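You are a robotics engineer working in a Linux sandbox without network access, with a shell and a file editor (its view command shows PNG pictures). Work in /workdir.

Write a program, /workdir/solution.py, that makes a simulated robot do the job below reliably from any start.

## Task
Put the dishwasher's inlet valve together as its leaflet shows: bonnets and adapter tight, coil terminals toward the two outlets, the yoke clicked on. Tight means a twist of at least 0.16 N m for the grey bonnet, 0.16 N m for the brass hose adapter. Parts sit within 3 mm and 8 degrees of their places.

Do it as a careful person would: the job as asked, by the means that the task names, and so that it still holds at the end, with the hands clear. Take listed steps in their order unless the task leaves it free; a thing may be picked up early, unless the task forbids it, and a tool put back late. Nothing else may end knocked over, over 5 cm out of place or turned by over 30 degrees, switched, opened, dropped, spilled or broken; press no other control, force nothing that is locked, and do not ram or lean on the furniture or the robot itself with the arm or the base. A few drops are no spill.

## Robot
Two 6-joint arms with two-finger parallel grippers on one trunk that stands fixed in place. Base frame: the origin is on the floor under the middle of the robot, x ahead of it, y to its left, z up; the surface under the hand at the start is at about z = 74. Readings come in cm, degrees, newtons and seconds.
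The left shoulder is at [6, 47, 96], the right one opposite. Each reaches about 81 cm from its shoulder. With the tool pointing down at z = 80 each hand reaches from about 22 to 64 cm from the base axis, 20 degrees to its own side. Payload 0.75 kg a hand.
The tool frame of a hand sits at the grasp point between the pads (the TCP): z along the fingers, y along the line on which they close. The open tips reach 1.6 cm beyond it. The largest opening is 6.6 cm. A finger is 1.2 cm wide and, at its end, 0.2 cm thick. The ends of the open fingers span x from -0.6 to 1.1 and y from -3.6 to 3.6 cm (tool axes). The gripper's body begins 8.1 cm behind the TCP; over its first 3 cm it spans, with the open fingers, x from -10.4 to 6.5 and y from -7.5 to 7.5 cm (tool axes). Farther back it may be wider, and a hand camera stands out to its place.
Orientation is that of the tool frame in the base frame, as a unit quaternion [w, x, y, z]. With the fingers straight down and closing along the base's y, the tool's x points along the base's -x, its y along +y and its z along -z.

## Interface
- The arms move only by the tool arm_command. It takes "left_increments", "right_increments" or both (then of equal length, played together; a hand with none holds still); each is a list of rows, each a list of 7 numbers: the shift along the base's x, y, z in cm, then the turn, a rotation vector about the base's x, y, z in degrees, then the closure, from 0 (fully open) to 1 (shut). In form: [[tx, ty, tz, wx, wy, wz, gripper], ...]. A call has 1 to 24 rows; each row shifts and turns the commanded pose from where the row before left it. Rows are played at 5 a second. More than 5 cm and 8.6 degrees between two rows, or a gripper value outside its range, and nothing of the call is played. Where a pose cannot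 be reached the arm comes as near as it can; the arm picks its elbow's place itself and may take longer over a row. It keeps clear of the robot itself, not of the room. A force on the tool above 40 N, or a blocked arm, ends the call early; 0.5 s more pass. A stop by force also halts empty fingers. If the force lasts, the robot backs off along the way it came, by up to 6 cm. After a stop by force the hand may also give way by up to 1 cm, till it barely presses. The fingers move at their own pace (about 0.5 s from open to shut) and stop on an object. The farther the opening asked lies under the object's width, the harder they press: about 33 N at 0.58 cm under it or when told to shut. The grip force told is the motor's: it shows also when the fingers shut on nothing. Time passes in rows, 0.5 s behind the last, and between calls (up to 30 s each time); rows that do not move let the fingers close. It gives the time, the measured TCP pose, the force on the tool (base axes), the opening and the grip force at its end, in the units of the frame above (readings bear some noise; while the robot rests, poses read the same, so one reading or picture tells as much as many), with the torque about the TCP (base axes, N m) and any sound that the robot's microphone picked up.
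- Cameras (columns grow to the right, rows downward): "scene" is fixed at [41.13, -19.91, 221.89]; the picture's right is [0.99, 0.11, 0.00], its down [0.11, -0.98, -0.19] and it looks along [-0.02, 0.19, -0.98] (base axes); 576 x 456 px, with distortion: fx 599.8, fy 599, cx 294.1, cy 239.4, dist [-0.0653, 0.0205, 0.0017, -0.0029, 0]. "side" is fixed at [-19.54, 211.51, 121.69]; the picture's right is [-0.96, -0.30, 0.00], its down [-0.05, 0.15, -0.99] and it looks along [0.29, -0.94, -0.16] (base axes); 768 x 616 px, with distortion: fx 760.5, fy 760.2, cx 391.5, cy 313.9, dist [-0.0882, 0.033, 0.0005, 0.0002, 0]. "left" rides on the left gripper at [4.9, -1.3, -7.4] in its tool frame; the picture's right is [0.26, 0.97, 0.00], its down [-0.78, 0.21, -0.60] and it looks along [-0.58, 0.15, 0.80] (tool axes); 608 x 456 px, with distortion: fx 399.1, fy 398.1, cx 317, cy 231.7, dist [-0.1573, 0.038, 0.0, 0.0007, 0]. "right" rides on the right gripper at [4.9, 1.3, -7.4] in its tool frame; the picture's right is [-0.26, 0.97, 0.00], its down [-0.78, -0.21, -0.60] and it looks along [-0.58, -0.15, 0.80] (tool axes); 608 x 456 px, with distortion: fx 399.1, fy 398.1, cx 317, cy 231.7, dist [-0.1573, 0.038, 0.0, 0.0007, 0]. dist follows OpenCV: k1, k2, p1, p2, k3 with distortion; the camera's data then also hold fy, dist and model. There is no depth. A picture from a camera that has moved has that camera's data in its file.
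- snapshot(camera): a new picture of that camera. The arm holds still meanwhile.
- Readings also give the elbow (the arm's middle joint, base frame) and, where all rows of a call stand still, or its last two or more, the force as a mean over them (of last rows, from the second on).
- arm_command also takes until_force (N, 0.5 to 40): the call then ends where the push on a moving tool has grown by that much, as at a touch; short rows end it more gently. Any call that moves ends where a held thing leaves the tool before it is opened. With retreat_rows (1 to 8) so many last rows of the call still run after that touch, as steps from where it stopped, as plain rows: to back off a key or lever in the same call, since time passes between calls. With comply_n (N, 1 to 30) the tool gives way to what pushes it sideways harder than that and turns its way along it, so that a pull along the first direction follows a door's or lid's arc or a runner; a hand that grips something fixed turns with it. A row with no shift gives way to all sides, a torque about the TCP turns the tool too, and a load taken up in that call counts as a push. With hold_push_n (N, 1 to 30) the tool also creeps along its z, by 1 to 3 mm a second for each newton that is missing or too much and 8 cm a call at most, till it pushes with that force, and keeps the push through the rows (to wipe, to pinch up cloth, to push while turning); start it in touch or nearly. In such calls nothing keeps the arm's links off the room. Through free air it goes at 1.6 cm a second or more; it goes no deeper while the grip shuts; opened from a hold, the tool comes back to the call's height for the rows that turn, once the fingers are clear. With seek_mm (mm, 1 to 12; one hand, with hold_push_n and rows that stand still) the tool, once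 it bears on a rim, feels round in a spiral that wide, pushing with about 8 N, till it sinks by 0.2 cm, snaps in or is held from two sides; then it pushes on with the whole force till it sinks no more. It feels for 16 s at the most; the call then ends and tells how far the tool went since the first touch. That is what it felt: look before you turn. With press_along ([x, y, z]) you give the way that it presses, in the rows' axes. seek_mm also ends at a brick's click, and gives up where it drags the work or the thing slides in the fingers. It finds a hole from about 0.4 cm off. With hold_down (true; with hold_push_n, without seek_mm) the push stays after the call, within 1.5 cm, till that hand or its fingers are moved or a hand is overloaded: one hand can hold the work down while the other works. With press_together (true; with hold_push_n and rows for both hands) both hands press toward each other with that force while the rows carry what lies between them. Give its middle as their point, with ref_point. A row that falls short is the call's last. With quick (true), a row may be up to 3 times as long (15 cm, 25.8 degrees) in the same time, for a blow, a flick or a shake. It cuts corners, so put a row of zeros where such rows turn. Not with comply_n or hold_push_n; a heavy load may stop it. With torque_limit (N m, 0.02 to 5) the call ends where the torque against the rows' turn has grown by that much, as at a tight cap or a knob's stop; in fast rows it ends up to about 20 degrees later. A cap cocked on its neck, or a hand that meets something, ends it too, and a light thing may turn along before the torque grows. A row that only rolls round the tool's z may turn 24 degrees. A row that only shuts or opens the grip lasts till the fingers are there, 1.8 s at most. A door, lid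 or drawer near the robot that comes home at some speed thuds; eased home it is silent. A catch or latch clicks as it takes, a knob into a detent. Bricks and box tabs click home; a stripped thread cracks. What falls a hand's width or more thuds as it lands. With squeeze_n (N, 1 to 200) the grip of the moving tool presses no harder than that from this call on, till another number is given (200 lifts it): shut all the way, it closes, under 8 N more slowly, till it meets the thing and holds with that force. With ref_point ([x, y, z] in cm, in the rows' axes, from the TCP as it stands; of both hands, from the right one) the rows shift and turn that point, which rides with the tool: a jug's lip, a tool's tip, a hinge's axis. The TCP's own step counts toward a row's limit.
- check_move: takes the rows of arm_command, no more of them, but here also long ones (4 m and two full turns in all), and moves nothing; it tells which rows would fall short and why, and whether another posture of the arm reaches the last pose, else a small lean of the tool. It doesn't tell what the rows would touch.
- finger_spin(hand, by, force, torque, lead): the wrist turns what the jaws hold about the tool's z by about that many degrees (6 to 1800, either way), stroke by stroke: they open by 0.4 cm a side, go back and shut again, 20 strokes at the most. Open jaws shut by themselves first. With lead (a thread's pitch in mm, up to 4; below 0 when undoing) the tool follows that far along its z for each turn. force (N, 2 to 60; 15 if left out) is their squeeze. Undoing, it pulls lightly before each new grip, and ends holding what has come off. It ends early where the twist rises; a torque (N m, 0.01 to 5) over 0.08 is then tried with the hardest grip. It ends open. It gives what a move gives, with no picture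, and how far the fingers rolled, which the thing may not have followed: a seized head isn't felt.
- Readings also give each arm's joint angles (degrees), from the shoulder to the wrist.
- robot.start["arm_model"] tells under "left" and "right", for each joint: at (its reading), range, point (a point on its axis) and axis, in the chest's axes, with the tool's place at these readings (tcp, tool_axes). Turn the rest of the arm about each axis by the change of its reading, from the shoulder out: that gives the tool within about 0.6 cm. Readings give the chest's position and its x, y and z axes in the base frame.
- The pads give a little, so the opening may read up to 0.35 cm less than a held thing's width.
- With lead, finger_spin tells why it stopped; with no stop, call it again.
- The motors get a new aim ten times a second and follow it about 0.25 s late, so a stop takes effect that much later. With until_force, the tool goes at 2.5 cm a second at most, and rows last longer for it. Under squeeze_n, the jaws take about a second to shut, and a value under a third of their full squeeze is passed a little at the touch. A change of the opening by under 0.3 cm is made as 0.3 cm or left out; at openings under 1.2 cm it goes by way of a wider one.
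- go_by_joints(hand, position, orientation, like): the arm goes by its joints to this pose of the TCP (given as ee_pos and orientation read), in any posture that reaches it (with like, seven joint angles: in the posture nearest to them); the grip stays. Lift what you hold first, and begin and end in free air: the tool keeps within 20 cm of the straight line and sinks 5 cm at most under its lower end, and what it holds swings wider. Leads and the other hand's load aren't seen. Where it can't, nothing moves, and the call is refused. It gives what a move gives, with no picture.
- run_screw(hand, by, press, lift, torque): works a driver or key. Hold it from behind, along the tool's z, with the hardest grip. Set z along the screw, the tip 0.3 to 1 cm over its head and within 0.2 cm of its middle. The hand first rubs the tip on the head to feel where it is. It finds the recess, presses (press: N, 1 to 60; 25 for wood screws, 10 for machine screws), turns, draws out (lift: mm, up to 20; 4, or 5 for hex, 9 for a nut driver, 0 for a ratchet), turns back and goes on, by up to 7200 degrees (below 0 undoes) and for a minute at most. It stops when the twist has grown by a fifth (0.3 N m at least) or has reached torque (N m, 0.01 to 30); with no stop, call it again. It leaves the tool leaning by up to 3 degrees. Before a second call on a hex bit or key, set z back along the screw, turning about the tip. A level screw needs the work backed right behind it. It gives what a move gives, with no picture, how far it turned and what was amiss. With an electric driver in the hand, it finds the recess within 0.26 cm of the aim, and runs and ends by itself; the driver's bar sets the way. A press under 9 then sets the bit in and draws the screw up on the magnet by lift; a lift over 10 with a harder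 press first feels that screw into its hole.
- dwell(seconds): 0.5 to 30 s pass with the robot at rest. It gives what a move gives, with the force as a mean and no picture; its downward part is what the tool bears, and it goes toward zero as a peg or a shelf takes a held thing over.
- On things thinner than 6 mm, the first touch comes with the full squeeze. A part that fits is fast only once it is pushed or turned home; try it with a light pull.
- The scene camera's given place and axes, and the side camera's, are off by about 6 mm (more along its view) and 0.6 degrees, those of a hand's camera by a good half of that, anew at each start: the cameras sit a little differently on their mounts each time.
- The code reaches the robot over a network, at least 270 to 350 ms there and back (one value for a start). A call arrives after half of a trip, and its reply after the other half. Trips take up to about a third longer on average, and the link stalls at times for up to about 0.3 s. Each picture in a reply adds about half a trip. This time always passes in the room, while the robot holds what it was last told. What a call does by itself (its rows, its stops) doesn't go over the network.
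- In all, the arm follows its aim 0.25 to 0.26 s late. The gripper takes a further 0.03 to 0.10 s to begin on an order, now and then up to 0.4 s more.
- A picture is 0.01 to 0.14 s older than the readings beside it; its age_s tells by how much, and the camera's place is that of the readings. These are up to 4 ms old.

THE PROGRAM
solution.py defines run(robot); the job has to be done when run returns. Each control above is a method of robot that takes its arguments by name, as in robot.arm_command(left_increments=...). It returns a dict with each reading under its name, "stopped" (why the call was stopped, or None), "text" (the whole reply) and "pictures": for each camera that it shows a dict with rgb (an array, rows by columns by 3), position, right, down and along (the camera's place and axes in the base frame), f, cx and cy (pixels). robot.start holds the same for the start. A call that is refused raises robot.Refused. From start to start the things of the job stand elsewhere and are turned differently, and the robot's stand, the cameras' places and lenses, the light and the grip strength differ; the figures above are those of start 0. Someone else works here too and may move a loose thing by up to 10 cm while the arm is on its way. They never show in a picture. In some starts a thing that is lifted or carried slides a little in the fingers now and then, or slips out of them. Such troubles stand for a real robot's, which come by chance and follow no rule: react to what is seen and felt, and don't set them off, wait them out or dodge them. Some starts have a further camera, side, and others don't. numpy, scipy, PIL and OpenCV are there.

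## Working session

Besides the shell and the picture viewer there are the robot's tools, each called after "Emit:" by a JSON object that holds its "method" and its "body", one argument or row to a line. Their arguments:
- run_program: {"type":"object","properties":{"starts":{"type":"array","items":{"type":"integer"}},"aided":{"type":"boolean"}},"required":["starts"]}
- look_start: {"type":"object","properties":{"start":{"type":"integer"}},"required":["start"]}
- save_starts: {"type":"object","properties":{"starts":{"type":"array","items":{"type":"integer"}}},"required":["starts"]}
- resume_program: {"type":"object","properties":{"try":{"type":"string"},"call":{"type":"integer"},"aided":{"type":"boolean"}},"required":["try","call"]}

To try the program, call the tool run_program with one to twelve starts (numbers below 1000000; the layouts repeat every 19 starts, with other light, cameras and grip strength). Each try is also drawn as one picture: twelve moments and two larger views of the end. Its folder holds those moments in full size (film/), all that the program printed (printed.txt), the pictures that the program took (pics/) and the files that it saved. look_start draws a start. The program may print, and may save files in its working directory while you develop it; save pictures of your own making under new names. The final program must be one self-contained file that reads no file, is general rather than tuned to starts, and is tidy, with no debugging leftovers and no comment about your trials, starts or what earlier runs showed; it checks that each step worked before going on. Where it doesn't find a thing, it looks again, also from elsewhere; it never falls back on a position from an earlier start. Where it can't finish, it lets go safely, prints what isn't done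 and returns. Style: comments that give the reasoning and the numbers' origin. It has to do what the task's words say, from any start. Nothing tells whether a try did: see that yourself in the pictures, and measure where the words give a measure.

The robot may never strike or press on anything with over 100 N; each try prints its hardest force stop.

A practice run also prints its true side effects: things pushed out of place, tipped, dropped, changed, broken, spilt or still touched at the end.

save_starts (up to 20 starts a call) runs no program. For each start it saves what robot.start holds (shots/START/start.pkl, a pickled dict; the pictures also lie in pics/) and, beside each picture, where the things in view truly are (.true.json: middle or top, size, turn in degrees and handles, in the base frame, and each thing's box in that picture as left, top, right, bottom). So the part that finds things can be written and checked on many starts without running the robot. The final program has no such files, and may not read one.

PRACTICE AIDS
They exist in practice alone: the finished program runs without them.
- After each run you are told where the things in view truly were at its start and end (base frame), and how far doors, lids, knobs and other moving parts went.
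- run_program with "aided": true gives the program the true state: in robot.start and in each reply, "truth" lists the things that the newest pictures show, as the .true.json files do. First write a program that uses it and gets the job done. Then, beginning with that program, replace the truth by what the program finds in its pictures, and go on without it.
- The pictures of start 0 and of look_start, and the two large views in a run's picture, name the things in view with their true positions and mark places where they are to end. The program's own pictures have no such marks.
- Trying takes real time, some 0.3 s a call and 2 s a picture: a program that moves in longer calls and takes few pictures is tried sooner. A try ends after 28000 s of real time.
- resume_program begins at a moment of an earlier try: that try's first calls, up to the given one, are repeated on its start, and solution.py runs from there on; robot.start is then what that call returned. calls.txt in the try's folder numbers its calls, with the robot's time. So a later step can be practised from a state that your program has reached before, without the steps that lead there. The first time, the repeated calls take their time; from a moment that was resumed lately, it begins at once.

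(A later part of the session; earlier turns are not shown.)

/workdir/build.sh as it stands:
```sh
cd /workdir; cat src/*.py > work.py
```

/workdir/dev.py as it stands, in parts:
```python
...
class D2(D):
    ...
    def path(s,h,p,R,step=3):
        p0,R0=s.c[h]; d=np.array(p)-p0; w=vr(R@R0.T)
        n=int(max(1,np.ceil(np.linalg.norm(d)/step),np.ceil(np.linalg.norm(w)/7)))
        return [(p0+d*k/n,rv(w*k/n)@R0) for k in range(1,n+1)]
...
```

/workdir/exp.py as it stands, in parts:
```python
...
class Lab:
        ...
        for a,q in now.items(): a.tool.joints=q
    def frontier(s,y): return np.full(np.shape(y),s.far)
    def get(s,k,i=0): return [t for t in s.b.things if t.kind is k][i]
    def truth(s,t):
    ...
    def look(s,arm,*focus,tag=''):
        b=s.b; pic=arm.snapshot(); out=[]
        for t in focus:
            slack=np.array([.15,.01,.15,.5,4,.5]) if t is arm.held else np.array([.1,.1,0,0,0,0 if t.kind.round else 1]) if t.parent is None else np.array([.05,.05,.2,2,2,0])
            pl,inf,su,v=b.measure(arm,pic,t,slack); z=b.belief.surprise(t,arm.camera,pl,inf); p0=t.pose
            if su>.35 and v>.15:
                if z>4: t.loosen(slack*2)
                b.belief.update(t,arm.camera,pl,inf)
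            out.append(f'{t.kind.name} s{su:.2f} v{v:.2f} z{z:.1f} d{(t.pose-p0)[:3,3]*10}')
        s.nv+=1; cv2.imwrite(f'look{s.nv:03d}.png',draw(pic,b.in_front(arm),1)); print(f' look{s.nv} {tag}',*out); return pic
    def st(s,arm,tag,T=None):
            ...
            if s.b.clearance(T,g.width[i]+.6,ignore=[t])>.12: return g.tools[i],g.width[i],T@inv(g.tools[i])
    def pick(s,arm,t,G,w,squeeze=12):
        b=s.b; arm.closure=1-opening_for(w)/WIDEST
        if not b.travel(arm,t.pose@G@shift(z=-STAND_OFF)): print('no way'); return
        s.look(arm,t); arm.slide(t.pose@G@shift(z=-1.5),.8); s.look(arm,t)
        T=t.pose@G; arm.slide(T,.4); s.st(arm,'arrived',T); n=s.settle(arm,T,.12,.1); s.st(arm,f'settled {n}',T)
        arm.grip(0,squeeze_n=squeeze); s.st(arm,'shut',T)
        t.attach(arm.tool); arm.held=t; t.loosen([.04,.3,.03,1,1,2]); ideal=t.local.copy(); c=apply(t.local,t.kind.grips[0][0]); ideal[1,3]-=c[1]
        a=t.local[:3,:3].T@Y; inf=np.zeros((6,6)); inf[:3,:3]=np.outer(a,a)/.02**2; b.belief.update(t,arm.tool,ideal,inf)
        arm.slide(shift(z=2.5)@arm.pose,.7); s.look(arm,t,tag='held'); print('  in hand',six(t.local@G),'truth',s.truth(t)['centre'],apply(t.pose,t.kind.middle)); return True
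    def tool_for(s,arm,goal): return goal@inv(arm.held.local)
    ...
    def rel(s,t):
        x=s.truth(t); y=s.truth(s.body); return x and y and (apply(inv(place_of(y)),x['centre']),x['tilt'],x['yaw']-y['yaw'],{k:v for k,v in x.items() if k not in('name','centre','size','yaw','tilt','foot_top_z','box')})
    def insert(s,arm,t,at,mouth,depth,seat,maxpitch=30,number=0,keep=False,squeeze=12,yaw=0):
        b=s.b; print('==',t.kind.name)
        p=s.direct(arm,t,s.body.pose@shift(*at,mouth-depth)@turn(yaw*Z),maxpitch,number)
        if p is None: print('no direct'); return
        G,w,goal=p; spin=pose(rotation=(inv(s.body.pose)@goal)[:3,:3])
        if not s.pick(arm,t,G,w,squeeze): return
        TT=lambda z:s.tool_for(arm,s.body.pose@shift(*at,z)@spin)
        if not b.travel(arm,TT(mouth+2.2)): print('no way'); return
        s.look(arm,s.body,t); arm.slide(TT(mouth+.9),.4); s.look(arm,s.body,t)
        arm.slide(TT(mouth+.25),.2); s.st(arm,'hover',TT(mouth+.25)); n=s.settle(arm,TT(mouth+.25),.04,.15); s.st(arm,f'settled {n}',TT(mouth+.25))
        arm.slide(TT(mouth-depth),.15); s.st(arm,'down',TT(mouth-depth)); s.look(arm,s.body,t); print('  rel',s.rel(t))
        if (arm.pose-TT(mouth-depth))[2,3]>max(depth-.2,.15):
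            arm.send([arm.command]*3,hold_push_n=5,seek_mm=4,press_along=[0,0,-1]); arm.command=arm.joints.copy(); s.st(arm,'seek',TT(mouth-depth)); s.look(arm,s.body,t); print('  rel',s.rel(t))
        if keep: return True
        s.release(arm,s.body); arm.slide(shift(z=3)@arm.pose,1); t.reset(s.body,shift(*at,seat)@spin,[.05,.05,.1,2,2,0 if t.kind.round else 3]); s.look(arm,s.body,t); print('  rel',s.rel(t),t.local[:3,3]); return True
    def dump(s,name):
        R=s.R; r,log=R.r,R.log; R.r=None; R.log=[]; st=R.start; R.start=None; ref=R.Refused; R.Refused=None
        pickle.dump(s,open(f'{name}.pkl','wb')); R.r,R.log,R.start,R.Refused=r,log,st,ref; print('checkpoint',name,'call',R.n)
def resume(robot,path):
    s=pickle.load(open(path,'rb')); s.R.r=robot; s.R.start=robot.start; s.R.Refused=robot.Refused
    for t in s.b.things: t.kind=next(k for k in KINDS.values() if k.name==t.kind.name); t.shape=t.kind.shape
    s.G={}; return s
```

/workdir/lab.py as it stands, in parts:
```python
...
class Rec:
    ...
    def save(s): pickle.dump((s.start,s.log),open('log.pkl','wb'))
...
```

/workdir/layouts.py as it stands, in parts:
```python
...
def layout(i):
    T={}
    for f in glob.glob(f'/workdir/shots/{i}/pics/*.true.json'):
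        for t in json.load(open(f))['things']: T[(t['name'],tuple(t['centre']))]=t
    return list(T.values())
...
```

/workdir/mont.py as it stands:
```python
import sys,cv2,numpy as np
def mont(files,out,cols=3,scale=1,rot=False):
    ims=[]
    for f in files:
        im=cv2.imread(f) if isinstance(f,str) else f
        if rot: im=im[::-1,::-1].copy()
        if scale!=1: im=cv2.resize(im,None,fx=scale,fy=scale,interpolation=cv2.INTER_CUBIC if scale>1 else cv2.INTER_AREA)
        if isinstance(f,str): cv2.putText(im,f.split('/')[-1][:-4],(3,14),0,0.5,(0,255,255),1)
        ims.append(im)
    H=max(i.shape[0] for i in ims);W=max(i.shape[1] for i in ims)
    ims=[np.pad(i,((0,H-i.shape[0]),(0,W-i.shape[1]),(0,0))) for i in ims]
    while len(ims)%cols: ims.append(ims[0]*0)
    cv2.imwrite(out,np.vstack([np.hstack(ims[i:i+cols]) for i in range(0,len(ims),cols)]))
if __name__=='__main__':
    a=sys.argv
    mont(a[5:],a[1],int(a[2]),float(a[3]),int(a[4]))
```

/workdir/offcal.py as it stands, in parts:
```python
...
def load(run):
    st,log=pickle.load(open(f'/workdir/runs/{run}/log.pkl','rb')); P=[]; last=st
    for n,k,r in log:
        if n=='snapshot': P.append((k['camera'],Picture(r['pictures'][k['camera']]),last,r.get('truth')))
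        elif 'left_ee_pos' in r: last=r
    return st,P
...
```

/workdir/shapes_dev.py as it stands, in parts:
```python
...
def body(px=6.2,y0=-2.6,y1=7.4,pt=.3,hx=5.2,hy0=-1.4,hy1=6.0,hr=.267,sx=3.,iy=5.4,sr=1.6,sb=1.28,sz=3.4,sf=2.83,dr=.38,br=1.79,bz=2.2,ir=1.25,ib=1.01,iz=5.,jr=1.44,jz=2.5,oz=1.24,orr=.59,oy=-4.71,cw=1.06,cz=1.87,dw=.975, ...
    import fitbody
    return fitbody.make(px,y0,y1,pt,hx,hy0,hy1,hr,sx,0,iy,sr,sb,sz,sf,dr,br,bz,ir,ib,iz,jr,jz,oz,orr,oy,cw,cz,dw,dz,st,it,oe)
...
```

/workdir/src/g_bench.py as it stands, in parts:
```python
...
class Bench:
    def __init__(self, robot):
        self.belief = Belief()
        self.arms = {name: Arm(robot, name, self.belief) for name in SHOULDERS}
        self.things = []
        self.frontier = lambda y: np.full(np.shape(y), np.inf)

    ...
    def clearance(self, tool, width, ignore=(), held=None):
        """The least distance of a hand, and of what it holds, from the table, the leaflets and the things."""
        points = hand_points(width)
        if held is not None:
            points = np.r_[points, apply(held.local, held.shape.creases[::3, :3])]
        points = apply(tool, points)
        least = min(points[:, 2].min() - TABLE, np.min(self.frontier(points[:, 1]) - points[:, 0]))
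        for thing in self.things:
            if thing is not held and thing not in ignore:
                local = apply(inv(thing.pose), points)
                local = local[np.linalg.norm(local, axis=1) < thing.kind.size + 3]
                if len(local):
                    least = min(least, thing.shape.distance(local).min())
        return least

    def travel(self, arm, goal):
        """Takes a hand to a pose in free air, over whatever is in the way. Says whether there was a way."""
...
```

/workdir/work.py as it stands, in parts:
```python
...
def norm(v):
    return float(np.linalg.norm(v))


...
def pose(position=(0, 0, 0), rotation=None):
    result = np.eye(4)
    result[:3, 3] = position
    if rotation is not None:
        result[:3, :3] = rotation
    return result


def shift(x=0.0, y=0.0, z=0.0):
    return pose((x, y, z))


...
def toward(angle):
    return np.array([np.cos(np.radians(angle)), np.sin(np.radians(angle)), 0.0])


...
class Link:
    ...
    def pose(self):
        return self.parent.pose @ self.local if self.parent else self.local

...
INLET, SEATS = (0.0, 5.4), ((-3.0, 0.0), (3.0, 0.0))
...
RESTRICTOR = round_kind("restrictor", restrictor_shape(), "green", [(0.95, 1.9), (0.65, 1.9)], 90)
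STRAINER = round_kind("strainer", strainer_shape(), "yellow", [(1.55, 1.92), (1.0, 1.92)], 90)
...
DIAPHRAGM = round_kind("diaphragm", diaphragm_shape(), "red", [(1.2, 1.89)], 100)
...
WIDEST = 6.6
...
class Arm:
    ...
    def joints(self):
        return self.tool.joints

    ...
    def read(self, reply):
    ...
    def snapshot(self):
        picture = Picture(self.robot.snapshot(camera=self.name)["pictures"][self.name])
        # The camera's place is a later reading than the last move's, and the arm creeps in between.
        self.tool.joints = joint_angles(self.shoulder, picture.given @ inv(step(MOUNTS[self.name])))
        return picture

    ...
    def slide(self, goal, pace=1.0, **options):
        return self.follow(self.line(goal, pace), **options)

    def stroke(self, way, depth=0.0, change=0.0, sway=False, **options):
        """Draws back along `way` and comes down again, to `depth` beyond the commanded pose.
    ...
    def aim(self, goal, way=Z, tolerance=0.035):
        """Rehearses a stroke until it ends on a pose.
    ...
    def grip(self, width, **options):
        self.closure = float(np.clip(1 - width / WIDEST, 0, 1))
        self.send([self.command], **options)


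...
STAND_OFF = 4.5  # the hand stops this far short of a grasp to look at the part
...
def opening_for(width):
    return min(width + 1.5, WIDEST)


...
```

```bash
cd /workdir; cat > t.py <<'EOF'
import json,glob,pickle,numpy as np
from layouts import layout
for i in range(19):
    L=layout(i); print(i,[(t['name'],t['centre'],t.get('size'),t.get('yaw'),t.get('tilt')) for t in L if 'leaf' in t['name']], sorted(f.split('_')[-1][:-4] for f in glob.glob(f'shots/{i}/pics/*.png')))
st,log=pickle.load(open('runs/009_start0/log.pkl','rb'))
S={}
for n,k,r in log:
    for t in r.get('truth') or []: S[t['name']]=t
for n,t in S.items():
    if n not in ('red diaphragm',): print({k:v for k,v in t.items() if k!='box'})
EOF
python3 t.py; python3 mont.py v/a.png 5 0.66 0 $(for i in $(seq 0 18); do ls shots/$i/pics/*scene.png; done)
```

```text
0 [] ['left', 'right', 'scene', 'side']
1 [] ['left', 'right', 'scene', 'side']
2 [] ['left', 'right', 'scene', 'side']
3 [] ['left', 'right', 'scene', 'side']
4 [] ['left', 'right', 'scene', 'side']
5 [] ['left', 'right', 'scene', 'side']
6 [] ['left', 'right', 'scene', 'side']
7 [] ['left', 'right', 'scene', 'side']
8 [] ['left', 'right', 'scene', 'side']
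9 [] ['left', 'right', 'scene', 'side']
10 [] ['left', 'right', 'scene', 'side']
11 [] ['left', 'right', 'scene', 'side']
12 [] ['left', 'right', 'scene', 'side']
13 [] ['left', 'right', 'scene', 'side']
14 [] ['left', 'right', 'scene', 'side']
15 [] ['left', 'right', 'scene', 'side']
16 [] ['left', 'right', 'scene', 'side']
17 [] ['left', 'right', 'scene', 'side']
18 [] ['left', 'right', 'scene', 'side']
{'name': 'inlet valve body', 'centre': [40.6, 12.0, 76.5], 'size': [12.4, 12.1, 5.0], 'yaw': -87.0, 'tilt': 0, 'foot_top_z': [74.0, 79.0]}
{'name': 'steel plunger', 'centre': [29.3, -5.3, 76.0], 'size': [1.2, 1.2, 4.0], 'yaw': 122.0, 'tilt': 0, 'foot_top_z': [74.0, 78.0]}
{'name': 'blue coil', 'centre': [35.7, -5.3, 75.5], 'size': [3.6, 5.1, 3.0], 'yaw': -98.0, 'tilt': 0, 'foot_top_z': [74.0, 77.0]}
{'name': 'orange coil', 'centre': [44.0, 23.2, 75.5], 'size': [3.6, 5.1, 3.0], 'yaw': -178.0, 'tilt': 0, 'foot_top_z': [74.0, 77.0]}
{'name': 'green flow restrictor', 'centre': [44.6, 12.2, 77.3], 'size': [1.9, 1.9, 1.3], 'yaw': -1.0, 'tilt': 0, 'foot_top_z': [76.6, 77.9]}
{'name': 'yellow strainer', 'centre': [53.2, 3.9, 76.6], 'size': [1.9, 1.9, 2.0], 'yaw': 18.0, 'tilt': 1, 'foot_top_z': [75.6, 77.7]}
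{'name': 'grey bonnet', 'centre': [50.5, 29.5, 75.7], 'size': [4.2, 4.2, 6.0], 'yaw': 150.0, 'tilt': 107, 'foot_top_z': [72.8, 78.6]}
{'name': 'black yoke', 'centre': [44.6, -14.8, 75.0], 'size': [9.4, 3.0, 2.0], 'yaw': -29.0, 'tilt': 0, 'foot_top_z': [74.0, 76.0]}
{'name': 'brass hose adapter', 'centre': [28.1, 4.6, 75.9], 'size': [3.4, 3.4, 3.8], 'yaw': 35.0, 'tilt': 0, 'foot_top_z': [74.0, 77.8]}
{'name': 'plunger block', 'centre': [37.5, 28.8, 74.8], 'size': [8.0, 3.6, 1.6], 'yaw': -95.0, 'tilt': 0, 'foot_top_z': [74.0, 75.6]}
{'name': 'brown starter box back wall', 'centre': [36.1, -50.8, 74.1], 'moves': 'turns', 'axis': [-1.0, 0.0, 0.0], 'pivot': [36.1, -48.5, 74.1], 'now': -0.0, 'shut_open': [90.0, 0.0]}
{'name': 'brown starter box right back ear', 'centre': [24.7, -50.7, 74.1], 'handles': [[25.1, -52.6, 74.1]], 'moves': 'turns', 'axis': [-1.0, 0.0, 0.0], 'pivot': [24.6, -48.2, 74.1], 'now': 0.0, 'shut_open': [90.0, 0.0]}
{'name': 'valve leaflet', 'centre': [71.5, 10.8, 87.3], 'size': [42.0, 19.3, 26.5], 'yaw': -98.0, 'tilt': 0, 'foot_top_z': [74.0, 100.5]}
```

View /workdir/v/a.png

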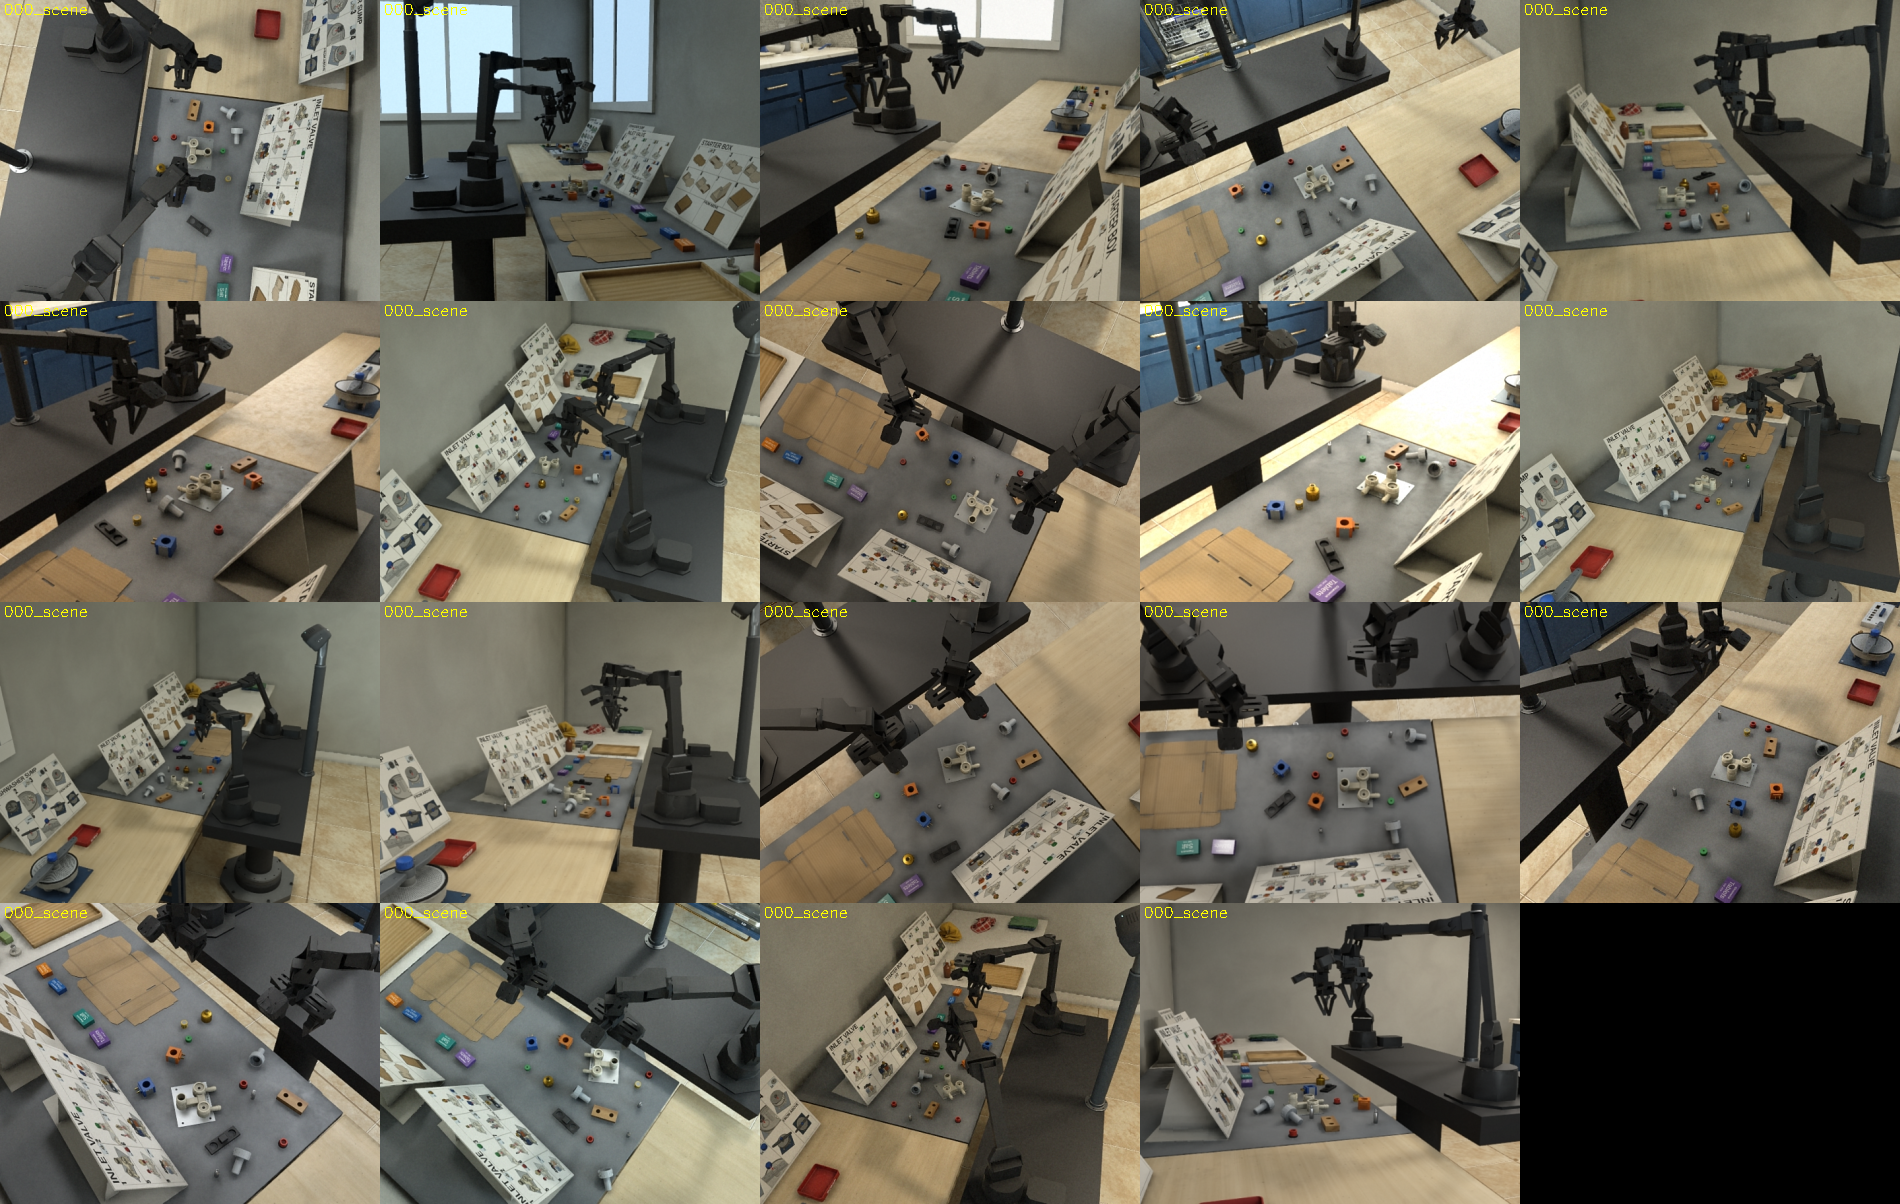

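```bash
cd /workdir; python3 - <<'EOF'
s=open('src/g_bench.py').read()
s=s.replace("self.frontier = lambda y: np.full(np.shape(y), np.inf)","self.frontier = lambda points: np.full(len(points), np.inf)")
s=s.replace("np.min(self.frontier(points[:, 1]) - points[:, 0]))","self.frontier(points).min())")
open('src/g_bench.py','w').write(s)
s=open('exp.py').read()
s=s.replace("def frontier(s,y): return np.full(np.shape(y),s.far)","def frontier(s,p): return ((np.array([61.9,12.1,74])-p)@toward(-8)+.5*(p[:,2]-74))*.89")
i=s.index("    def pick("); j=s.index("        arm.grip(0,squeeze_n")
s=s[:i]+'''    def pick(s,arm,t,G,w,squeeze=12):
        b=s.b; arm.closure=1-opening_for(w)/WIDEST
        if not b.travel(arm,t.pose@G@shift(z=-STAND_OFF)): print('no way'); return
        s.look(arm,t); T=t.pose@G; way=-T[:3,2]; arm.slide(T@shift(z=-2),1); n=arm.aim(T@shift(z=-1.2),way,.07); s.look(arm,t)
        T=t.pose@G; arm.stroke(way,1.2); s.st(arm,f'arrived {n}',T)
'''+s[j:]
i=s.index("        s.look(arm,s.body,t); arm.slide(TT(mouth+.9)"); j=s.index("        if keep: return True")
s=s[:i]+'''        s.look(arm,s.body,t); arm.slide(TT(mouth+1),.4); s.look(arm,s.body,t); return s.lower(arm,t,at,mouth,depth,seat,spin,keep)
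    def lower(s,arm,t,at,mouth,depth,seat,spin,keep):
        TT=lambda z:s.tool_for(arm,s.body.pose@shift(*at,z)@spin)
        for k in range(3):
            n=arm.aim(TT(mouth+.35)); s.look(arm,s.body,t); s.st(arm,f'aimed {n}',TT(mouth+.35))
            if norm((arm.pose-TT(mouth+.35))[:2,3])<.05: break
        arm.stroke(Z,depth+.35); s.st(arm,'down',TT(mouth-depth)); s.look(arm,s.body,t); print('  rel',s.rel(t))
'''+s[j:]
s=s.replace("print(f' look{s.nv} {tag}',*out)","s.log(f' look{s.nv} {tag}',*out)")
s=s.replace("    def get(s,k,i=0)","    def log(s,*a): print(*a,file=open('looks.txt','a'))\n    def get(s,k,i=0)")
s=s.replace("x['tilt'],x['yaw']-y['yaw'],{k:v for k,v in x.items() if k not in('name','centre','size','yaw','tilt','foot_top_z','box')})","x['tilt'],x['yaw']-y['yaw'],y['centre'],y['yaw'])")
open('exp.py','w').write(s)
EOF
sh build.sh
cat > solution.py <<'EOF'
import sys; sys.path.insert(0,'/workdir')
from exp import *
def run(robot):
    s=Lab(robot); a=s.b.arms['left']
    try:
        s.insert(a,s.get(RESTRICTOR),INLET,5,.5,2.65)
        s.insert(a,s.get(STRAINER),INLET,5,.9,3.95)
        s.insert(a,s.get(DIAPHRAGM,0),SEATS[0],3.4,.5,2.83)
        s.insert(a,s.get(DIAPHRAGM,1),SEATS[1],3.4,.5,2.83)
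        s.dump('c1')
    finally: s.R.save()
EOF
```

```text
(no output)
```

Emit:
{"method": "run_program", "body": {
  "starts": [0],
  "aided": true
}}

```text
start 0: the program ran to its end; ended at 335 s after 129 calls; force stops 0; side effects: none; picture: runs/015_start0/film.png
truly, at the start (base frame, cm): inlet valve body middle [40.6, 12.3, 76.5], turned -89.0 degrees; red diaphragm middle [31.3, 17.3, 74.8], turned 175.0 degrees; steel plunger middle [28.5, 31.7, 76.0], turned 86.0 degrees; blue coil middle [35.7, -5.3, 75.5], turned -98.0 degrees; red diaphragm middle [24.3, 15.8, 74.8], turned 96.0 degrees; steel plunger middle [29.3, -5.3, 76.0], turned 122.0 degrees; orange coil middle [44.0, 23.2, 75.5], turned -178.0 degrees; green flow restrictor middle [50.4, 14.1, 74.6], turned -44.0 degrees; yellow strainer middle [53.4, 3.7, 75.0], turned 19.0 degrees; grey bonnet middle [55.0, 20.3, 75.7], turned -84.0 degrees; grey bonnet middle [50.5, 29.5, 75.7], turned 150.0 degrees; black yoke middle [44.6, -14.8, 75.0], turned -29.0 degrees; brass hose adapter middle [28.1, 4.6, 75.9], turned 35.0 degrees; plunger block middle [37.5, 28.8, 74.8], turned -95.0 degrees; brown starter box inner wall middle [36.1, -26.8, 74.1], turned to 0.0 degrees (shut 90.0, open 0.0); brown starter box wall top middle [36.1, -29.3, 74.1], turned to -0.0 degrees (shut 90.0, open 0.0)
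truly, at the end (base frame, cm): inlet valve body middle [40.5, 12.3, 76.5], turned -89.0 degrees; red diaphragm middle [39.1, 15.3, 77.6], turned -179.0 degrees; steel plunger middle [28.5, 31.7, 76.0], turned 86.0 degrees; blue coil middle [35.7, -5.3, 75.5], turned -98.0 degrees; red diaphragm middle [39.2, 9.3, 77.6], turned 106.0 degrees; steel plunger middle [29.3, -5.3, 76.0], turned 122.0 degrees; orange coil middle [44.0, 23.2, 75.5], turned -178.0 degrees; green flow restrictor middle [44.6, 12.4, 77.2], turned -54.0 degrees; yellow strainer middle [44.5, 12.4, 78.9], turned 15.0 degrees; grey bonnet middle [55.0, 20.3, 75.7], turned -84.0 degrees; grey bonnet middle [50.5, 29.5, 75.7], turned 150.0 degrees; black yoke middle [44.6, -14.8, 75.0], turned -29.0 degrees; brass hose adapter middle [28.1, 4.6, 75.9], turned 35.0 degrees; plunger block middle [37.5, 28.8, 74.8], turned -95.0 degrees; brown starter box back wall middle [36.1, -50.8, 74.1], turned to -0.0 degrees (shut 90.0, open 0.0); brown starter box right back ear middle [24.7, -50.7, 74.1], turned to 0.0 degrees (shut 90.0, open 0.0)
truly, parts that move: brown starter box inner wall turns from 90 (shut) to 0 (open) degrees: 0 at the start, 0 to 0 on the way, 0 at the end; brown starter box wall top turns from 90 (shut) to 0 (open) degrees: -0 at the start, -0 to -0 on the way, -0 at the end; brown starter box back wall turns from 90 (shut) to 0 (open) degrees: -0 at the start, -0 to -0 on the way, -0 at the end; brown starter box right back ear turns from 90 (shut) to 0 (open) degrees: 0 at the start, 0 to 0 on the way, 0 at the end
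9.8 
 [40] down [-0.35  0.04  0.15] tilt 0.3 F [ 1.4 -1.   1.6] T [ 0.05  0.1  -0.01] w 1.83 10.6 
  rel (array([-0.03,  5.35,  5.1 ]), 0, 35.0, [40.6, 12.3, 76.5], -89.0)
  rel (array([-0.03,  5.35,  3.3 ]), 0, 35.0, [40.6, 12.3, 76.5], -89.0) [-0.02  5.38  2.65]
== strainer
 [51] arrived 1 [ 0.   -0.29 -0.18] tilt 0.2 F [-9.1  9.2  3. ] T [0.04 0.05 0.  ] w 3.43 0.0 
 [52] shut [ 1.42 -3.18 -0.75] tilt 0.7 F [ 9.6 -9.5  2.6] T [0.07 0.13 0.08] w 1.82 10.0 
  in hand [ 0.01 -0.01 -0.06 -0.29  0.42  0.17] truth [53.5, 3.5, 76.9] [53.54  3.48 76.9 ]
 [65] aimed 5 [-0.65  0.66  0.2 ] tilt 0.2 F [ 0.9 -0.3  2. ] T [0.03 0.12 0.  ] w 1.82 10.1 
 [68] aimed 1 [-0.27  0.16  0.44] tilt 0.3 F [ 0.4 -0.1  1.3] T [ 0.11  0.07 -0.01] w 1.82 9.5 
 [69] down [-0.01  0.37  0.6 ] tilt 0.3 F [ 2.  -0.8  2.6] T [0.09 0.07 0.  ] w 1.82 10.2 
  rel (array([-0.03,  5.35,  5.1 ]), 1, 104.0, [40.6, 12.3, 76.5], -89.0)
  rel (array([-0.03,  5.35,  4.9 ]), 0, 104.0, [40.6, 12.3, 76.5], -89.0) [-0.01  5.38  3.91]
== diaphragm
 [81] arrived 2 [-0.71  0.34 -0.36] tilt 0.3 F [-0.1  0.   2.1] T [0.07 0.08 0.02] w 3.42 0.1 
 [82] shut [-0.22 -0.34 -0.87] tilt 0.3 F [-0.2 -0.7  4.5] T [-0.13  0.01  0.01] w 1.85 9.6 
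  in hand [ 0.02 -0.01 -0.08 -0.27 -0.25  0.21] truth [31.1, 17.4, 77.1] [31.12 17.43 77.2 ]
 [92] aimed 2 [ 0.79 -0.29 -0.79] tilt 3.2 F [ 0.9 -1.2  2.3] T [ 0.09  0.04 -0.04] w 1.85 9.6 
 [98] aimed 4 [0.1  0.54 0.07] tilt 0.4 F [ 1.3 -1.   1.7] T [0.07 0.05 0.  ] w 1.85 9.6 
 [101] aimed 1 [-0.09  0.36  0.24] tilt 0.5 F [ 1.4 -0.5  2.5] T [0.07 0.09 0.03] w 1.85 9.7 
 [102] down [0.19 0.27 0.1 ] tilt 0.5 F [ 0.3 -0.8  1.6] T [0.04 0.1  0.05] w 1.85 9.7 
  rel (array([-3.03, -0.1 ,  3.8 ]), 3, -90.0, [40.6, 12.3, 76.5], -89.0)
  rel (array([-3.03, -0.1 ,  3.6 ]), 0, -90.0, [40.6, 12.3, 76.5], -89.0) [-3.06 -0.01  2.8 ]
== diaphragm
 [113] arrived 1 [-0.09  0.54 -0.14] tilt 0.3 F [ 0.5 -0.1  2.6] T [0.07 0.05 0.  ] w 3.45 0.0 
 [114] shut [ 0.42  1.95 -0.76] tilt 0.1 F [0.  1.8 4.5] T [-0.03  0.09 -0.04] w 1.83 9.9 
  in hand [-0.19 -0.   -0.1   0.01 -0.08  0.17] truth [24.4, 16.0, 77.2] [24.33 16.04 77.24]
 [124] aimed 2 [ 0.13  0.15 -0.81] tilt 0.1 F [-0.1 -1.6  2.2] T [0.09 0.08 0.01] w 1.83 9.6 
 [125] down [-0.16  0.56 -0.42] tilt 0.2 F [0.3 0.  1.7] T [0.07 0.1  0.  ] w 1.83 9.3 
  rel (array([ 2.88, -0.  ,  3.7 ]), 3, 195.0, [40.5, 12.3, 76.5], -89.0)
  rel (array([ 2.98, -0.  ,  3.6 ]), 0, 195.0, [40.5, 12.3, 76.5], -89.0) [ 2.95 -0.04  2.81]
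checkpoint c1 call 129
```

```bash
cd /workdir; cat >> exp.py <<'EOF'
def spin(s,arm,t,**k):
    arm.read(s.R.finger_spin(hand=arm.name,**k)); arm.command=arm.joints.copy(); arm.closure=1-arm.width/WIDEST; s.st(arm,f'spin {k}')
def show(s,arm,t):
    arm.snapshot(); print('  rel',s.rel(t))
EOF
cat > solution.py <<'EOF'
import sys; sys.path.insert(0,'/workdir')
from exp import *
def run(robot):
    s=resume(robot,'/workdir/runs/015_start0/c1.pkl'); a=s.b.arms['left']
    try:
        D=[s.get(DIAPHRAGM,i) for i in (0,1)]
        for i in (0,1): s.insert(a,s.get(PLUNGER,i),D[i].local[:2,3],4.43,.8,3.43)
        t=s.get(ADAPTER); s.insert(a,t,INLET,6.0,1.3,3,maxpitch=0,keep=True,squeeze=20)
        s.dump('c2')
        spin(s,a,t,by=360,force=15,torque=.25,lead=2); show(s,a,t)
    finally: s.R.save()
EOF
```

```text
(no output)
```

Emit:
{"method": "resume_program", "body": {
  "try": "015_start0",
  "call": 129,
  "aided": true
}}

```text
start 0: the program ran to its end; ended at 658 s after 92 calls; force stops 0; side effects: none; picture: runs/016_start0/film.png
truly, at the start (base frame, cm): inlet valve body middle [40.6, 12.3, 76.5], turned -89.0 degrees; red diaphragm middle [31.3, 17.3, 74.8], turned 175.0 degrees; steel plunger middle [28.5, 31.7, 76.0], turned 86.0 degrees; blue coil middle [35.7, -5.3, 75.5], turned -98.0 degrees; red diaphragm middle [24.3, 15.8, 74.8], turned 96.0 degrees; steel plunger middle [29.3, -5.3, 76.0], turned 122.0 degrees; orange coil middle [44.0, 23.2, 75.5], turned -178.0 degrees; green flow restrictor middle [50.4, 14.1, 74.6], turned -44.0 degrees; yellow strainer middle [53.4, 3.7, 75.0], turned 19.0 degrees; grey bonnet middle [55.0, 20.3, 75.7], turned -84.0 degrees; grey bonnet middle [50.5, 29.5, 75.7],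 turned 150.0 degrees; black yoke middle [44.6, -14.8, 75.0], turned -29.0 degrees; brass hose adapter middle [28.1, 4.6, 75.9], turned 35.0 degrees; plunger block middle [37.5, 28.8, 74.8], turned -95.0 degrees; brown starter box inner wall middle [36.1, -26.8, 74.1], turned to 0.0 degrees (shut 90.0, open 0.0); brown starter box wall top middle [36.1, -29.3, 74.1], turned to -0.0 degrees (shut 90.0, open 0.0)
truly, at the end (base frame, cm): inlet valve body middle [40.6, 12.2, 76.5], turned -90.0 degrees; red diaphragm middle [39.3, 15.2, 77.6], turned 179.0 degrees; steel plunger middle [39.3, 15.2, 79.6], turned 77.0 degrees; blue coil middle [35.7, -5.3, 75.5], turned -98.0 degrees; red diaphragm middle [39.2, 9.2, 77.6], turned 105.0 degrees; steel plunger middle [39.1, 9.3, 79.6], turned 135.0 degrees; orange coil middle [44.0, 23.2, 75.5], turned -178.0 degrees; green flow restrictor middle [44.6, 12.2, 77.2], turned -55.0 degrees; yellow strainer middle [44.7, 12.2, 78.9], turned 13.0 degrees; grey bonnet middle [55.0, 20.3, 75.7], turned -84.0 degrees; grey bonnet middle [50.5, 29.5, 75.7], turned 150.0 degrees; black yoke middle [44.6, -14.8, 75.0], turned -29.0 degrees; brass hose adapter middle [44.7, 12.2, 80.5], turned 180.0 degrees; plunger block middle [37.5, 28.8, 74.8], turned -95.0 degrees; valve leaflet middle [71.5, 10.8, 87.3], turned -98.0 degrees; brown starter box back wall middle [36.1, -50.8, 74.1], turned to -0.0 degrees (shut 90.0, open 0.0)
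truly, parts that move: brown starter box inner wall turns from 90 (shut) to 0 (open) degrees: 0 at the start, 0 to 0 on the way, 0 at the end; brown starter box wall top turns from 90 (shut) to 0 (open) degrees: -0 at the start, -0 to -0 on the way, -0 at the end; brown starter box back wall turns from 90 (shut) to 0 (open) degrees: -0 at the start, -0 to -0 on the way, -0 at the end; brown starter box right back ear turns from 90 (shut) to 0 (open) degrees: 0 at the start, 0 to 0 on the way, 0 at the end; brown starter box right front ear turns from 90 (shut) to 0 (open) degrees: -0 at the start, -0 to -0 on the way, -0 at the end
= plunger
 [137] arrived 2 [-0.44  0.84 -0.94] tilt 0.2 F [-0.2 -0.8  1.9] T [0.04 0.08 0.04] w 2.83 0.2 
 [138] shut [-0.03  1.86 -1.95] tilt 0.1 F [1.6 0.7 2.6] T [ 0.02 -0.02 -0.03] w 1.1 13.6 
  in hand [-0.1   0.02 -0.24  0.31 -0.09  0.25] truth [28.5, 31.8, 78.6] [28.5  31.84 78.57]
 [148] aimed 2 [-0.68  0.36  0.3 ] tilt 0.2 F [ 0.6 -0.5  2. ] T [0.07 0.09 0.03] w 1.1 12.9 
 [151] aimed 1 [-0.88  0.37 -0.13] tilt 1.1 F [ 0.1 -1.3  1. ] T [0.09 0.09 0.05] w 1.1 13.6 
 [154] aimed 1 [0.33 0.22 0.37] tilt 0.3 F [ 0.8 -1.9  1.9] T [ 0.03  0.07 -0.06] w 1.1 13.7 
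 [155] down [ 1.   -0.16  0.84] tilt 0.5 F [ 1.1 -1.9  5.7] T [0.09 0.11 0.01] w 1.1 13.0 
  rel (array([-3.02,  0.1 ,  5.6 ]), 1, 167.0, [40.5, 12.3, 76.5], -89.0)
  rel (array([-3.02,  0.  ,  5.6 ]), 0, 167.0, [40.6, 12.3, 76.5], -89.0) [-3.05  0.02  3.56]
== plunger
 [167] arrived 2 [ 0.32 -0.29 -0.47] tilt 0.6 F [-0.2 -1.8  2.5] T [ 0.06  0.06 -0.03] w 2.7 0.1 
 [168] shut [-0.8   2.17 -3.88] tilt 0.1 F [-4.2  9.9  3.5] T [-0.14  0.03  0.02] w 1.09 15.5 
  in hand [-0.43  0.02 -0.02 -0.17  2.05 -0.02] truth [29.1, -4.9, 77.5] [29.28 -5.12 77.16]
 [177] aimed 1 [-0.16 -0.11 -0.12] tilt 0.2 F [ 0.8 -0.3  2.6] T [ 0.05  0.07 -0.06] w 1.09 14.9 
 [178] down [-0.45  0.02  0.59] tilt 0.2 F [ 0.7 -1.3  1.9] T [0.1  0.04 0.03] w 1.09 16.0 
  rel (array([ 2.97, -0.2 ,  5.7 ]), 0, 225.0, [40.6, 12.3, 76.5], -89.0)
  rel (array([ 2.98, -0.1 ,  5.6 ]), 0, 225.0, [40.6, 12.3, 76.5], -89.0) [ 2.97 -0.04  3.62]
== adapter
 [189] arrived 1 [ 0.37  0.56 -0.87] tilt 0.2 F [ 0.2 -0.7  2.5] T [ 0.12  0.05 -0.05] w 4.99 0.1 
 [190] shut [ 0.36  0.85 -1.47] tilt 0.1 F [-0.5 -1.7  3.8] T [-0.01  0.16 -0.01] w 3.33 17.5 
  in hand [-0.05 -0.01 -0.19 -0.39 -0.02 -0.35] truth [28.0, 4.9, 77.9] [28.03  4.9  77.93]
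 [199] aimed 1 [-0.36  0.58 -0.69] tilt 0.5 F [ 1.  -1.3  2.6] T [0.08 0.05 0.01] w 3.33 17.5 
 [207] aimed 6 [-1.02  0.49 -1.87] tilt 0.2 F [-0.5 -0.5  1.8] T [0.06 0.03 0.05] w 3.33 17.5 
 [217] aimed 8 [0.34 0.48 0.65] tilt 0.0 F [0.8 0.1 1.8] T [ 0.04  0.13 -0.07] w 3.33 17.8 
 [218] down [0.34 0.18 0.8 ] tilt 0.2 F [ 0.3 -1.4  1.9] T [ 0.24 -0.08  0.01] w 3.33 16.9 
  rel (array([0.07, 5.35, 6.7 ]), 0, 135.0, [40.6, 12.3, 76.5], -89.0)
checkpoint c2 call 219
 [220] spin {'by': 360, 'force': 15, 'torque': 0.25, 'lead': 2} [44.75 12.   80.7 ] tilt 0.9 F [-1.8  1.2  1.3] T [-0.06 -0.12  0.03] w 6.6 0.0  fingers rolled: 227.0 strokes: 5
  rel (array([0.  , 5.45, 6.5 ]), 0, 270.0, [40.6, 12.2, 76.5], -90.0)
```

```bash
cd /workdir; python3 -c "
import pickle
st,log=pickle.load(open('runs/016_start0/log.pkl','rb'))
n,k,r=log[-2]; print(r['text']); print({k:v for k,v in r.items() if k not in('text','truth','pictures') and not k.startswith(('left','right'))})"; tail -4 runs/016_start0/calls.txt; cat runs/016_start0/looks.txt | cut -c1-150
cat > solution.py <<'EOF'
import sys; sys.path.insert(0,'/workdir')
from exp import *
def run(robot):
    s=resume(robot,'/workdir/runs/016_start0/c2.pkl'); a=s.b.arms['left']; t=a.held
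    try:
        for i in range(6):
            spin(s,a,t,by=360,force=15,torque=.25,lead=2); show(s,a,t)
    finally: s.R.save()
EOF
```

```text
t: 657.1
left_ee_pos: [44.84, 12.09, 80.65]
left_orientation: [-0.015, 0.944, -0.33, 0.003]
left_force: [-1.8, 1.2, 1.3]
left_mean force: [-1.55, 1.73, 1.61]
left_wrist_torque: [-0.06, -0.12, 0.03]
left_gripper_width: 6.6
left_grip_force: 0.0
left_joint angles: [42.6, 44.2, 0.0, 70.9, -1.9, 65.2, -175.3]
left_elbow: [24.49, 29.99, 113.4]
right_ee_pos: [31.79, -49.91, 102.85]
right_orientation: [0.001, 0.001, 1.0, 0.01]
right_force: [0.6, -0.3, 0.8]
right_mean force: [-0.05, -0.05, 0.04]
right_wrist_torque: [0.0, 0.02, -0.02]
right_gripper_width: 6.6
right_grip_force: 0.1
right_joint angles: [-7.4, -18.4, 0.0, 115.2, 1.2, 83.3, -7.5]
right_elbow: [2.2, -46.5, 126.3]
chest position: [0.0, 0.0, 96.01]
chest axes: [[1.0, 0.0, 0.0], [0.0, 1.0, 0.0], [0.0, 0.0, 1.0]]
fingers rolled: 227.0
strokes: 5
{'stopped': None, 't': 657.1, 'chest position': [0.0, 0.0, 96.01], 'chest axes': [[1.0, 0.0, 0.0], [0.0, 1.0, 0.0], [0.0, 0.0, 1.0]], 'fingers rolled': 227.0, 'strokes': 5}
218 585.5 s arm_command
219 585.9 s snapshot
220 657.1 s finger_spin
221 657.3 s snapshot
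 look36  plunger s0.70 v1.00 z0.9 d[-0.32  0.34 -0.01]
 look37  plunger s0.62 v1.00 z1.8 d[-0.01 -0.14  0.01]
 look38 held plunger s0.52 v0.90 z2.0 d[0.01 0.01 0.27]
 look39  body s0.74 v0.58 z1.6 d[-0.    0.01  0.  ] plunger s0.57 v0.90 z1.2 d[-0.06  0.01  0.12]
 look40  body s0.74 v0.56 z1.0 d[-0.  0.  0.] plunger s0.57 v0.90 z1.0 d[-0.03  0.02  0.09]
 look41  body s0.73 v0.54 z1.6 d[-0.01  0.01  0.  ] plunger s0.57 v0.90 z1.6 d[-0.02  0.03  0.09]
 look42  body s0.74 v0.54 z0.8 d[-0. -0.  0.] plunger s0.60 v0.89 z4.8 d[-0.19  0.14 -0.38]
 look43  body s0.73 v0.54 z0.6 d[-0.  0.  0.] plunger s0.61 v0.89 z0.7 d[ 0.04 -0.03 -0.12]
 look44  body s0.73 v0.50 z1.2 d[-0.01  0.    0.  ] plunger s0.60 v0.91 z3.9 d[ 0.22 -0.14 -0.04]
 look45  body s0.73 v0.63 z1.3 d[-0. -0.  0.] plunger s0.79 v0.97 z2.0 d[ 0.37 -0.11  1.27]
 look46  plunger s0.54 v1.00 z1.2 d[ 0.04 -0.8   0.01]
 look47  plunger s0.53 v1.00 z0.6 d[ 0.04 -0.02  0.  ]
 look48 held plunger s0.51 v0.91 z5.1 d[ 0.68 -0.56 -3.57]
 look49  body s0.72 v0.72 z0.7 d[ 0.  0. -0.] plunger s0.55 v0.91 z4.2 d[-0.8   0.78  2.94]
 look50  body s0.73 v0.63 z0.5 d[ 0. -0.  0.] plunger s0.54 v0.91 z2.7 d[-0.34  0.22  0.94]
 look51  body s0.70 v0.59 z1.0 d[ 0.    0.01 -0.  ] plunger s0.62 v0.92 z0.5 d[ 0.   -0.   -0.05]
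 look52  body s0.70 v0.56 z1.0 d[ 0. -0.  0.] plunger s0.59 v0.89 z2.4 d[-0.03 -0.    0.23]
 look53  body s0.75 v0.68 z0.6 d[-0.  0. -0.] plunger s0.80 v0.96 z3.2 d[ 0.03 -0.26  1.93]
 look54  adapter s0.74 v1.01 z1.9 d[0.13 0.11 0.04]
 look55  adapter s0.69 v1.00 z3.1 d[-0.04 -0.01  0.07]
 look56 held adapter s0.62 v1.00 z1.7 d[0.07 0.07 0.35]
 look57  body s0.75 v0.63 z0.7 d[-0. -0. -0.] adapter s0.62 v1.00 z1.0 d[-0.    0.05  0.09]
 look58  body s0.75 v0.61 z1.7 d[ 0.01 -0.    0.  ] adapter s0.65 v1.00 z0.7 d[ 0.   -0.01  0.04]
 look59  body s0.80 v0.49 z1.3 d[-0. -0. -0.] adapter s0.64 v1.00 z0.7 d[-0.01  0.    0.03]
 look60  body s0.80 v0.48 z0.7 d[-0.  0. -0.] adapter s0.64 v1.00 z0.6 d[ 0.   -0.01  0.  ]
 look61  body s0.80 v0.51 z1.6 d[ 0. -0.  0.] adapter s0.66 v1.00 z0.4 d[ 0.   -0.    0.01]
 look62  body s0.77 v0.48 z0.7 d[ 0. -0.  0.] adapter s0.65 v1.00 z0.4 d[ 0.   -0.   -0.01]
```

Emit:
{"method": "resume_program", "body": {
  "try": "016_start0",
  "call": 219,
  "aided": true
}}

```text
start 0: the program ran to its end; ended at 952 s after 12 calls; force stops 0; side effects: none; picture: runs/017_start0/film.png
truly, at the start (base frame, cm): inlet valve body middle [40.6, 12.3, 76.5], turned -89.0 degrees; red diaphragm middle [31.3, 17.3, 74.8], turned 175.0 degrees; steel plunger middle [28.5, 31.7, 76.0], turned 86.0 degrees; blue coil middle [35.7, -5.3, 75.5], turned -98.0 degrees; red diaphragm middle [24.3, 15.8, 74.8], turned 96.0 degrees; steel plunger middle [29.3, -5.3, 76.0], turned 122.0 degrees; orange coil middle [44.0, 23.2, 75.5], turned -178.0 degrees; green flow restrictor middle [50.4, 14.1, 74.6], turned -44.0 degrees; yellow strainer middle [53.4, 3.7, 75.0], turned 19.0 degrees; grey bonnet middle [55.0, 20.3, 75.7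], turned -84.0 degrees; grey bonnet middle [50.5, 29.5, 75.7], turned 150.0 degrees; black yoke middle [44.6, -14.8, 75.0], turned -29.0 degrees; brass hose adapter middle [28.1, 4.6, 75.9], turned 35.0 degrees; plunger block middle [37.5, 28.8, 74.8], turned -95.0 degrees; brown starter box inner wall middle [36.1, -26.8, 74.1], turned to 0.0 degrees (shut 90.0, open 0.0); brown starter box wall top middle [36.1, -29.3, 74.1], turned to -0.0 degrees (shut 90.0, open 0.0)
truly, at the end (base frame, cm): inlet valve body middle [41.7, 17.2, 76.5], turned 171.0 degrees; red diaphragm middle [44.9, 18.1, 77.6], turned 83.0 degrees; steel plunger middle [44.9, 18.1, 79.6], turned -18.0 degrees; blue coil middle [35.7, -5.3, 75.5], turned -98.0 degrees; red diaphragm middle [38.9, 19.1, 77.6], turned 7.0 degrees; steel plunger middle [39.0, 19.1, 79.6], turned 39.0 degrees; orange coil middle [46.5, 25.6, 75.5], turned -148.0 degrees; yellow strainer middle [41.0, 13.3, 78.9], turned -105.0 degrees; grey bonnet middle [55.0, 20.3, 75.7], turned -84.0 degrees; grey bonnet middle [50.5, 29.5, 75.7], turned 150.0 degrees; black yoke middle [44.6, -14.8, 75.0], turned -29.0 degrees; brass hose adapter middle [41.1, 13.2, 80.4], turned -144.0 degrees; plunger block middle [37.5, 28.8, 74.8], turned -95.0 degrees; valve leaflet middle [71.5, 10.8, 87.3], turned -98.0 degrees; brown starter box back wall middle [36.1, -50.8, 74.1], turned to -0.0 degrees (shut 90.0, open 0.0); brown starter box right back ear middle [24.7, -50.7, 74.1], turned to 0.0 degrees (shut 90.0, open 0.0)
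truly, parts that move: brown starter box inner wall turns from 90 (shut) to 0 (open) degrees: 0 at the start, 0 to 0 on the way, 0 at the end; brown starter box wall top turns from 90 (shut) to 0 (open) degrees: -0 at the start, -0 to -0 on the way, -0 at the end; brown starter box back wall turns from 90 (shut) to 0 (open) degrees: -0 at the start, -0 to -0 on the way, -0 at the end; brown starter box right back ear turns from 90 (shut) to 0 (open) degrees: 0 at the start, 0 to 0 on the way, 0 at the end; brown starter box right front ear turns from 90 (shut) to 0 (open) degrees: -0 at the start, -0 to -0 on the way, -0 at the end; brown starter box front wall turns from 90 (shut) to 0 (open) degrees: -0 at the start, -0 to -0 on the way, -0 at the end
 [220] spin {'by': 360, 'force': 15, 'torque': 0.25, 'lead': 2} [44.8  12.07 80.23] tilt 0.4 F [-0.9  1.4  1.1] T [-0.05 -0.05  0.07] w 6.6 0.0  fingers rolled: 263.0 strokes: 5
  rel (array([-0.07,  5.45,  6.5 ]), 0, 234.0, [40.6, 12.2, 76.5], -91.0)
 [222] spin {'by': 360, 'force': 15, 'torque': 0.25, 'lead': 2} [44.78 11.95 77.2 ] tilt 1.4 F [ 2.7 -1.2  1. ] T [ 0.05  0.09 -0.02] w 6.6 0.0  fingers rolled: 35.0 strokes: 3
  rel (array([0.06, 5.35, 6.5 ]), 0, 203.0, [40.5, 12.2, 76.5], -92.0)
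 [224] spin {'by': 360, 'force': 15, 'torque': 0.25, 'lead': 2} [44.43 11.23 77.74] tilt 2.7 F [0.  1.6 1.8] T [-0.12  0.08 -0.08] w 2.79 32.6 the arm has no room for the strokes fingers rolled: 216.0 strokes: 6
  rel (array([0.05, 5.37, 6.4 ]), 1, -292.0, [44.0, 15.3, 76.6], 175.0)
 [226] spin {'by': 360, 'force': 15, 'torque': 0.25, 'lead': 2} [44.56 10.82 76.  ] tilt 2.4 F [ 4.2 -3.6  4.6] T [ 0.33 -0.07 -0.03] w 6.59 0.1  fingers rolled: 3.0 strokes: 3
  rel (array([-0.09,  5.45,  6.4 ]), 0, -297.0, [44.6, 15.6, 76.5], 166.0)
 [228] spin {'by': 360, 'force': 15, 'torque': 0.25, 'lead': 2} [44.31 10.97 75.88] tilt 4.4 F [ 1.1 -0.7  1.9] T [-0.16  0.01 -0.09] w 6.59 0.1 the force on the tool changed by as much as was asked; the commanded pose is now the measured one fingers rolled: 1.0 strokes: 1
  rel (array([0.02, 5.43, 6.4 ]), 0, -302.0, [42.5, 16.3, 76.5], 169.0)
 [230] spin {'by': 360, 'force': 15, 'torque': 0.25, 'lead': 2} [44.09 10.92 76.03] tilt 4.8 F [-3.1  3.1  0.9] T [ 0.02 -0.03  0.02] w 0.07 0.3 the jaws are shut, and hold nothing fingers rolled: 0.0 strokes: 0
  rel (array([-0.03,  5.39,  6.4 ]), 0, -315.0, [41.7, 17.2, 76.5], 171.0)
```

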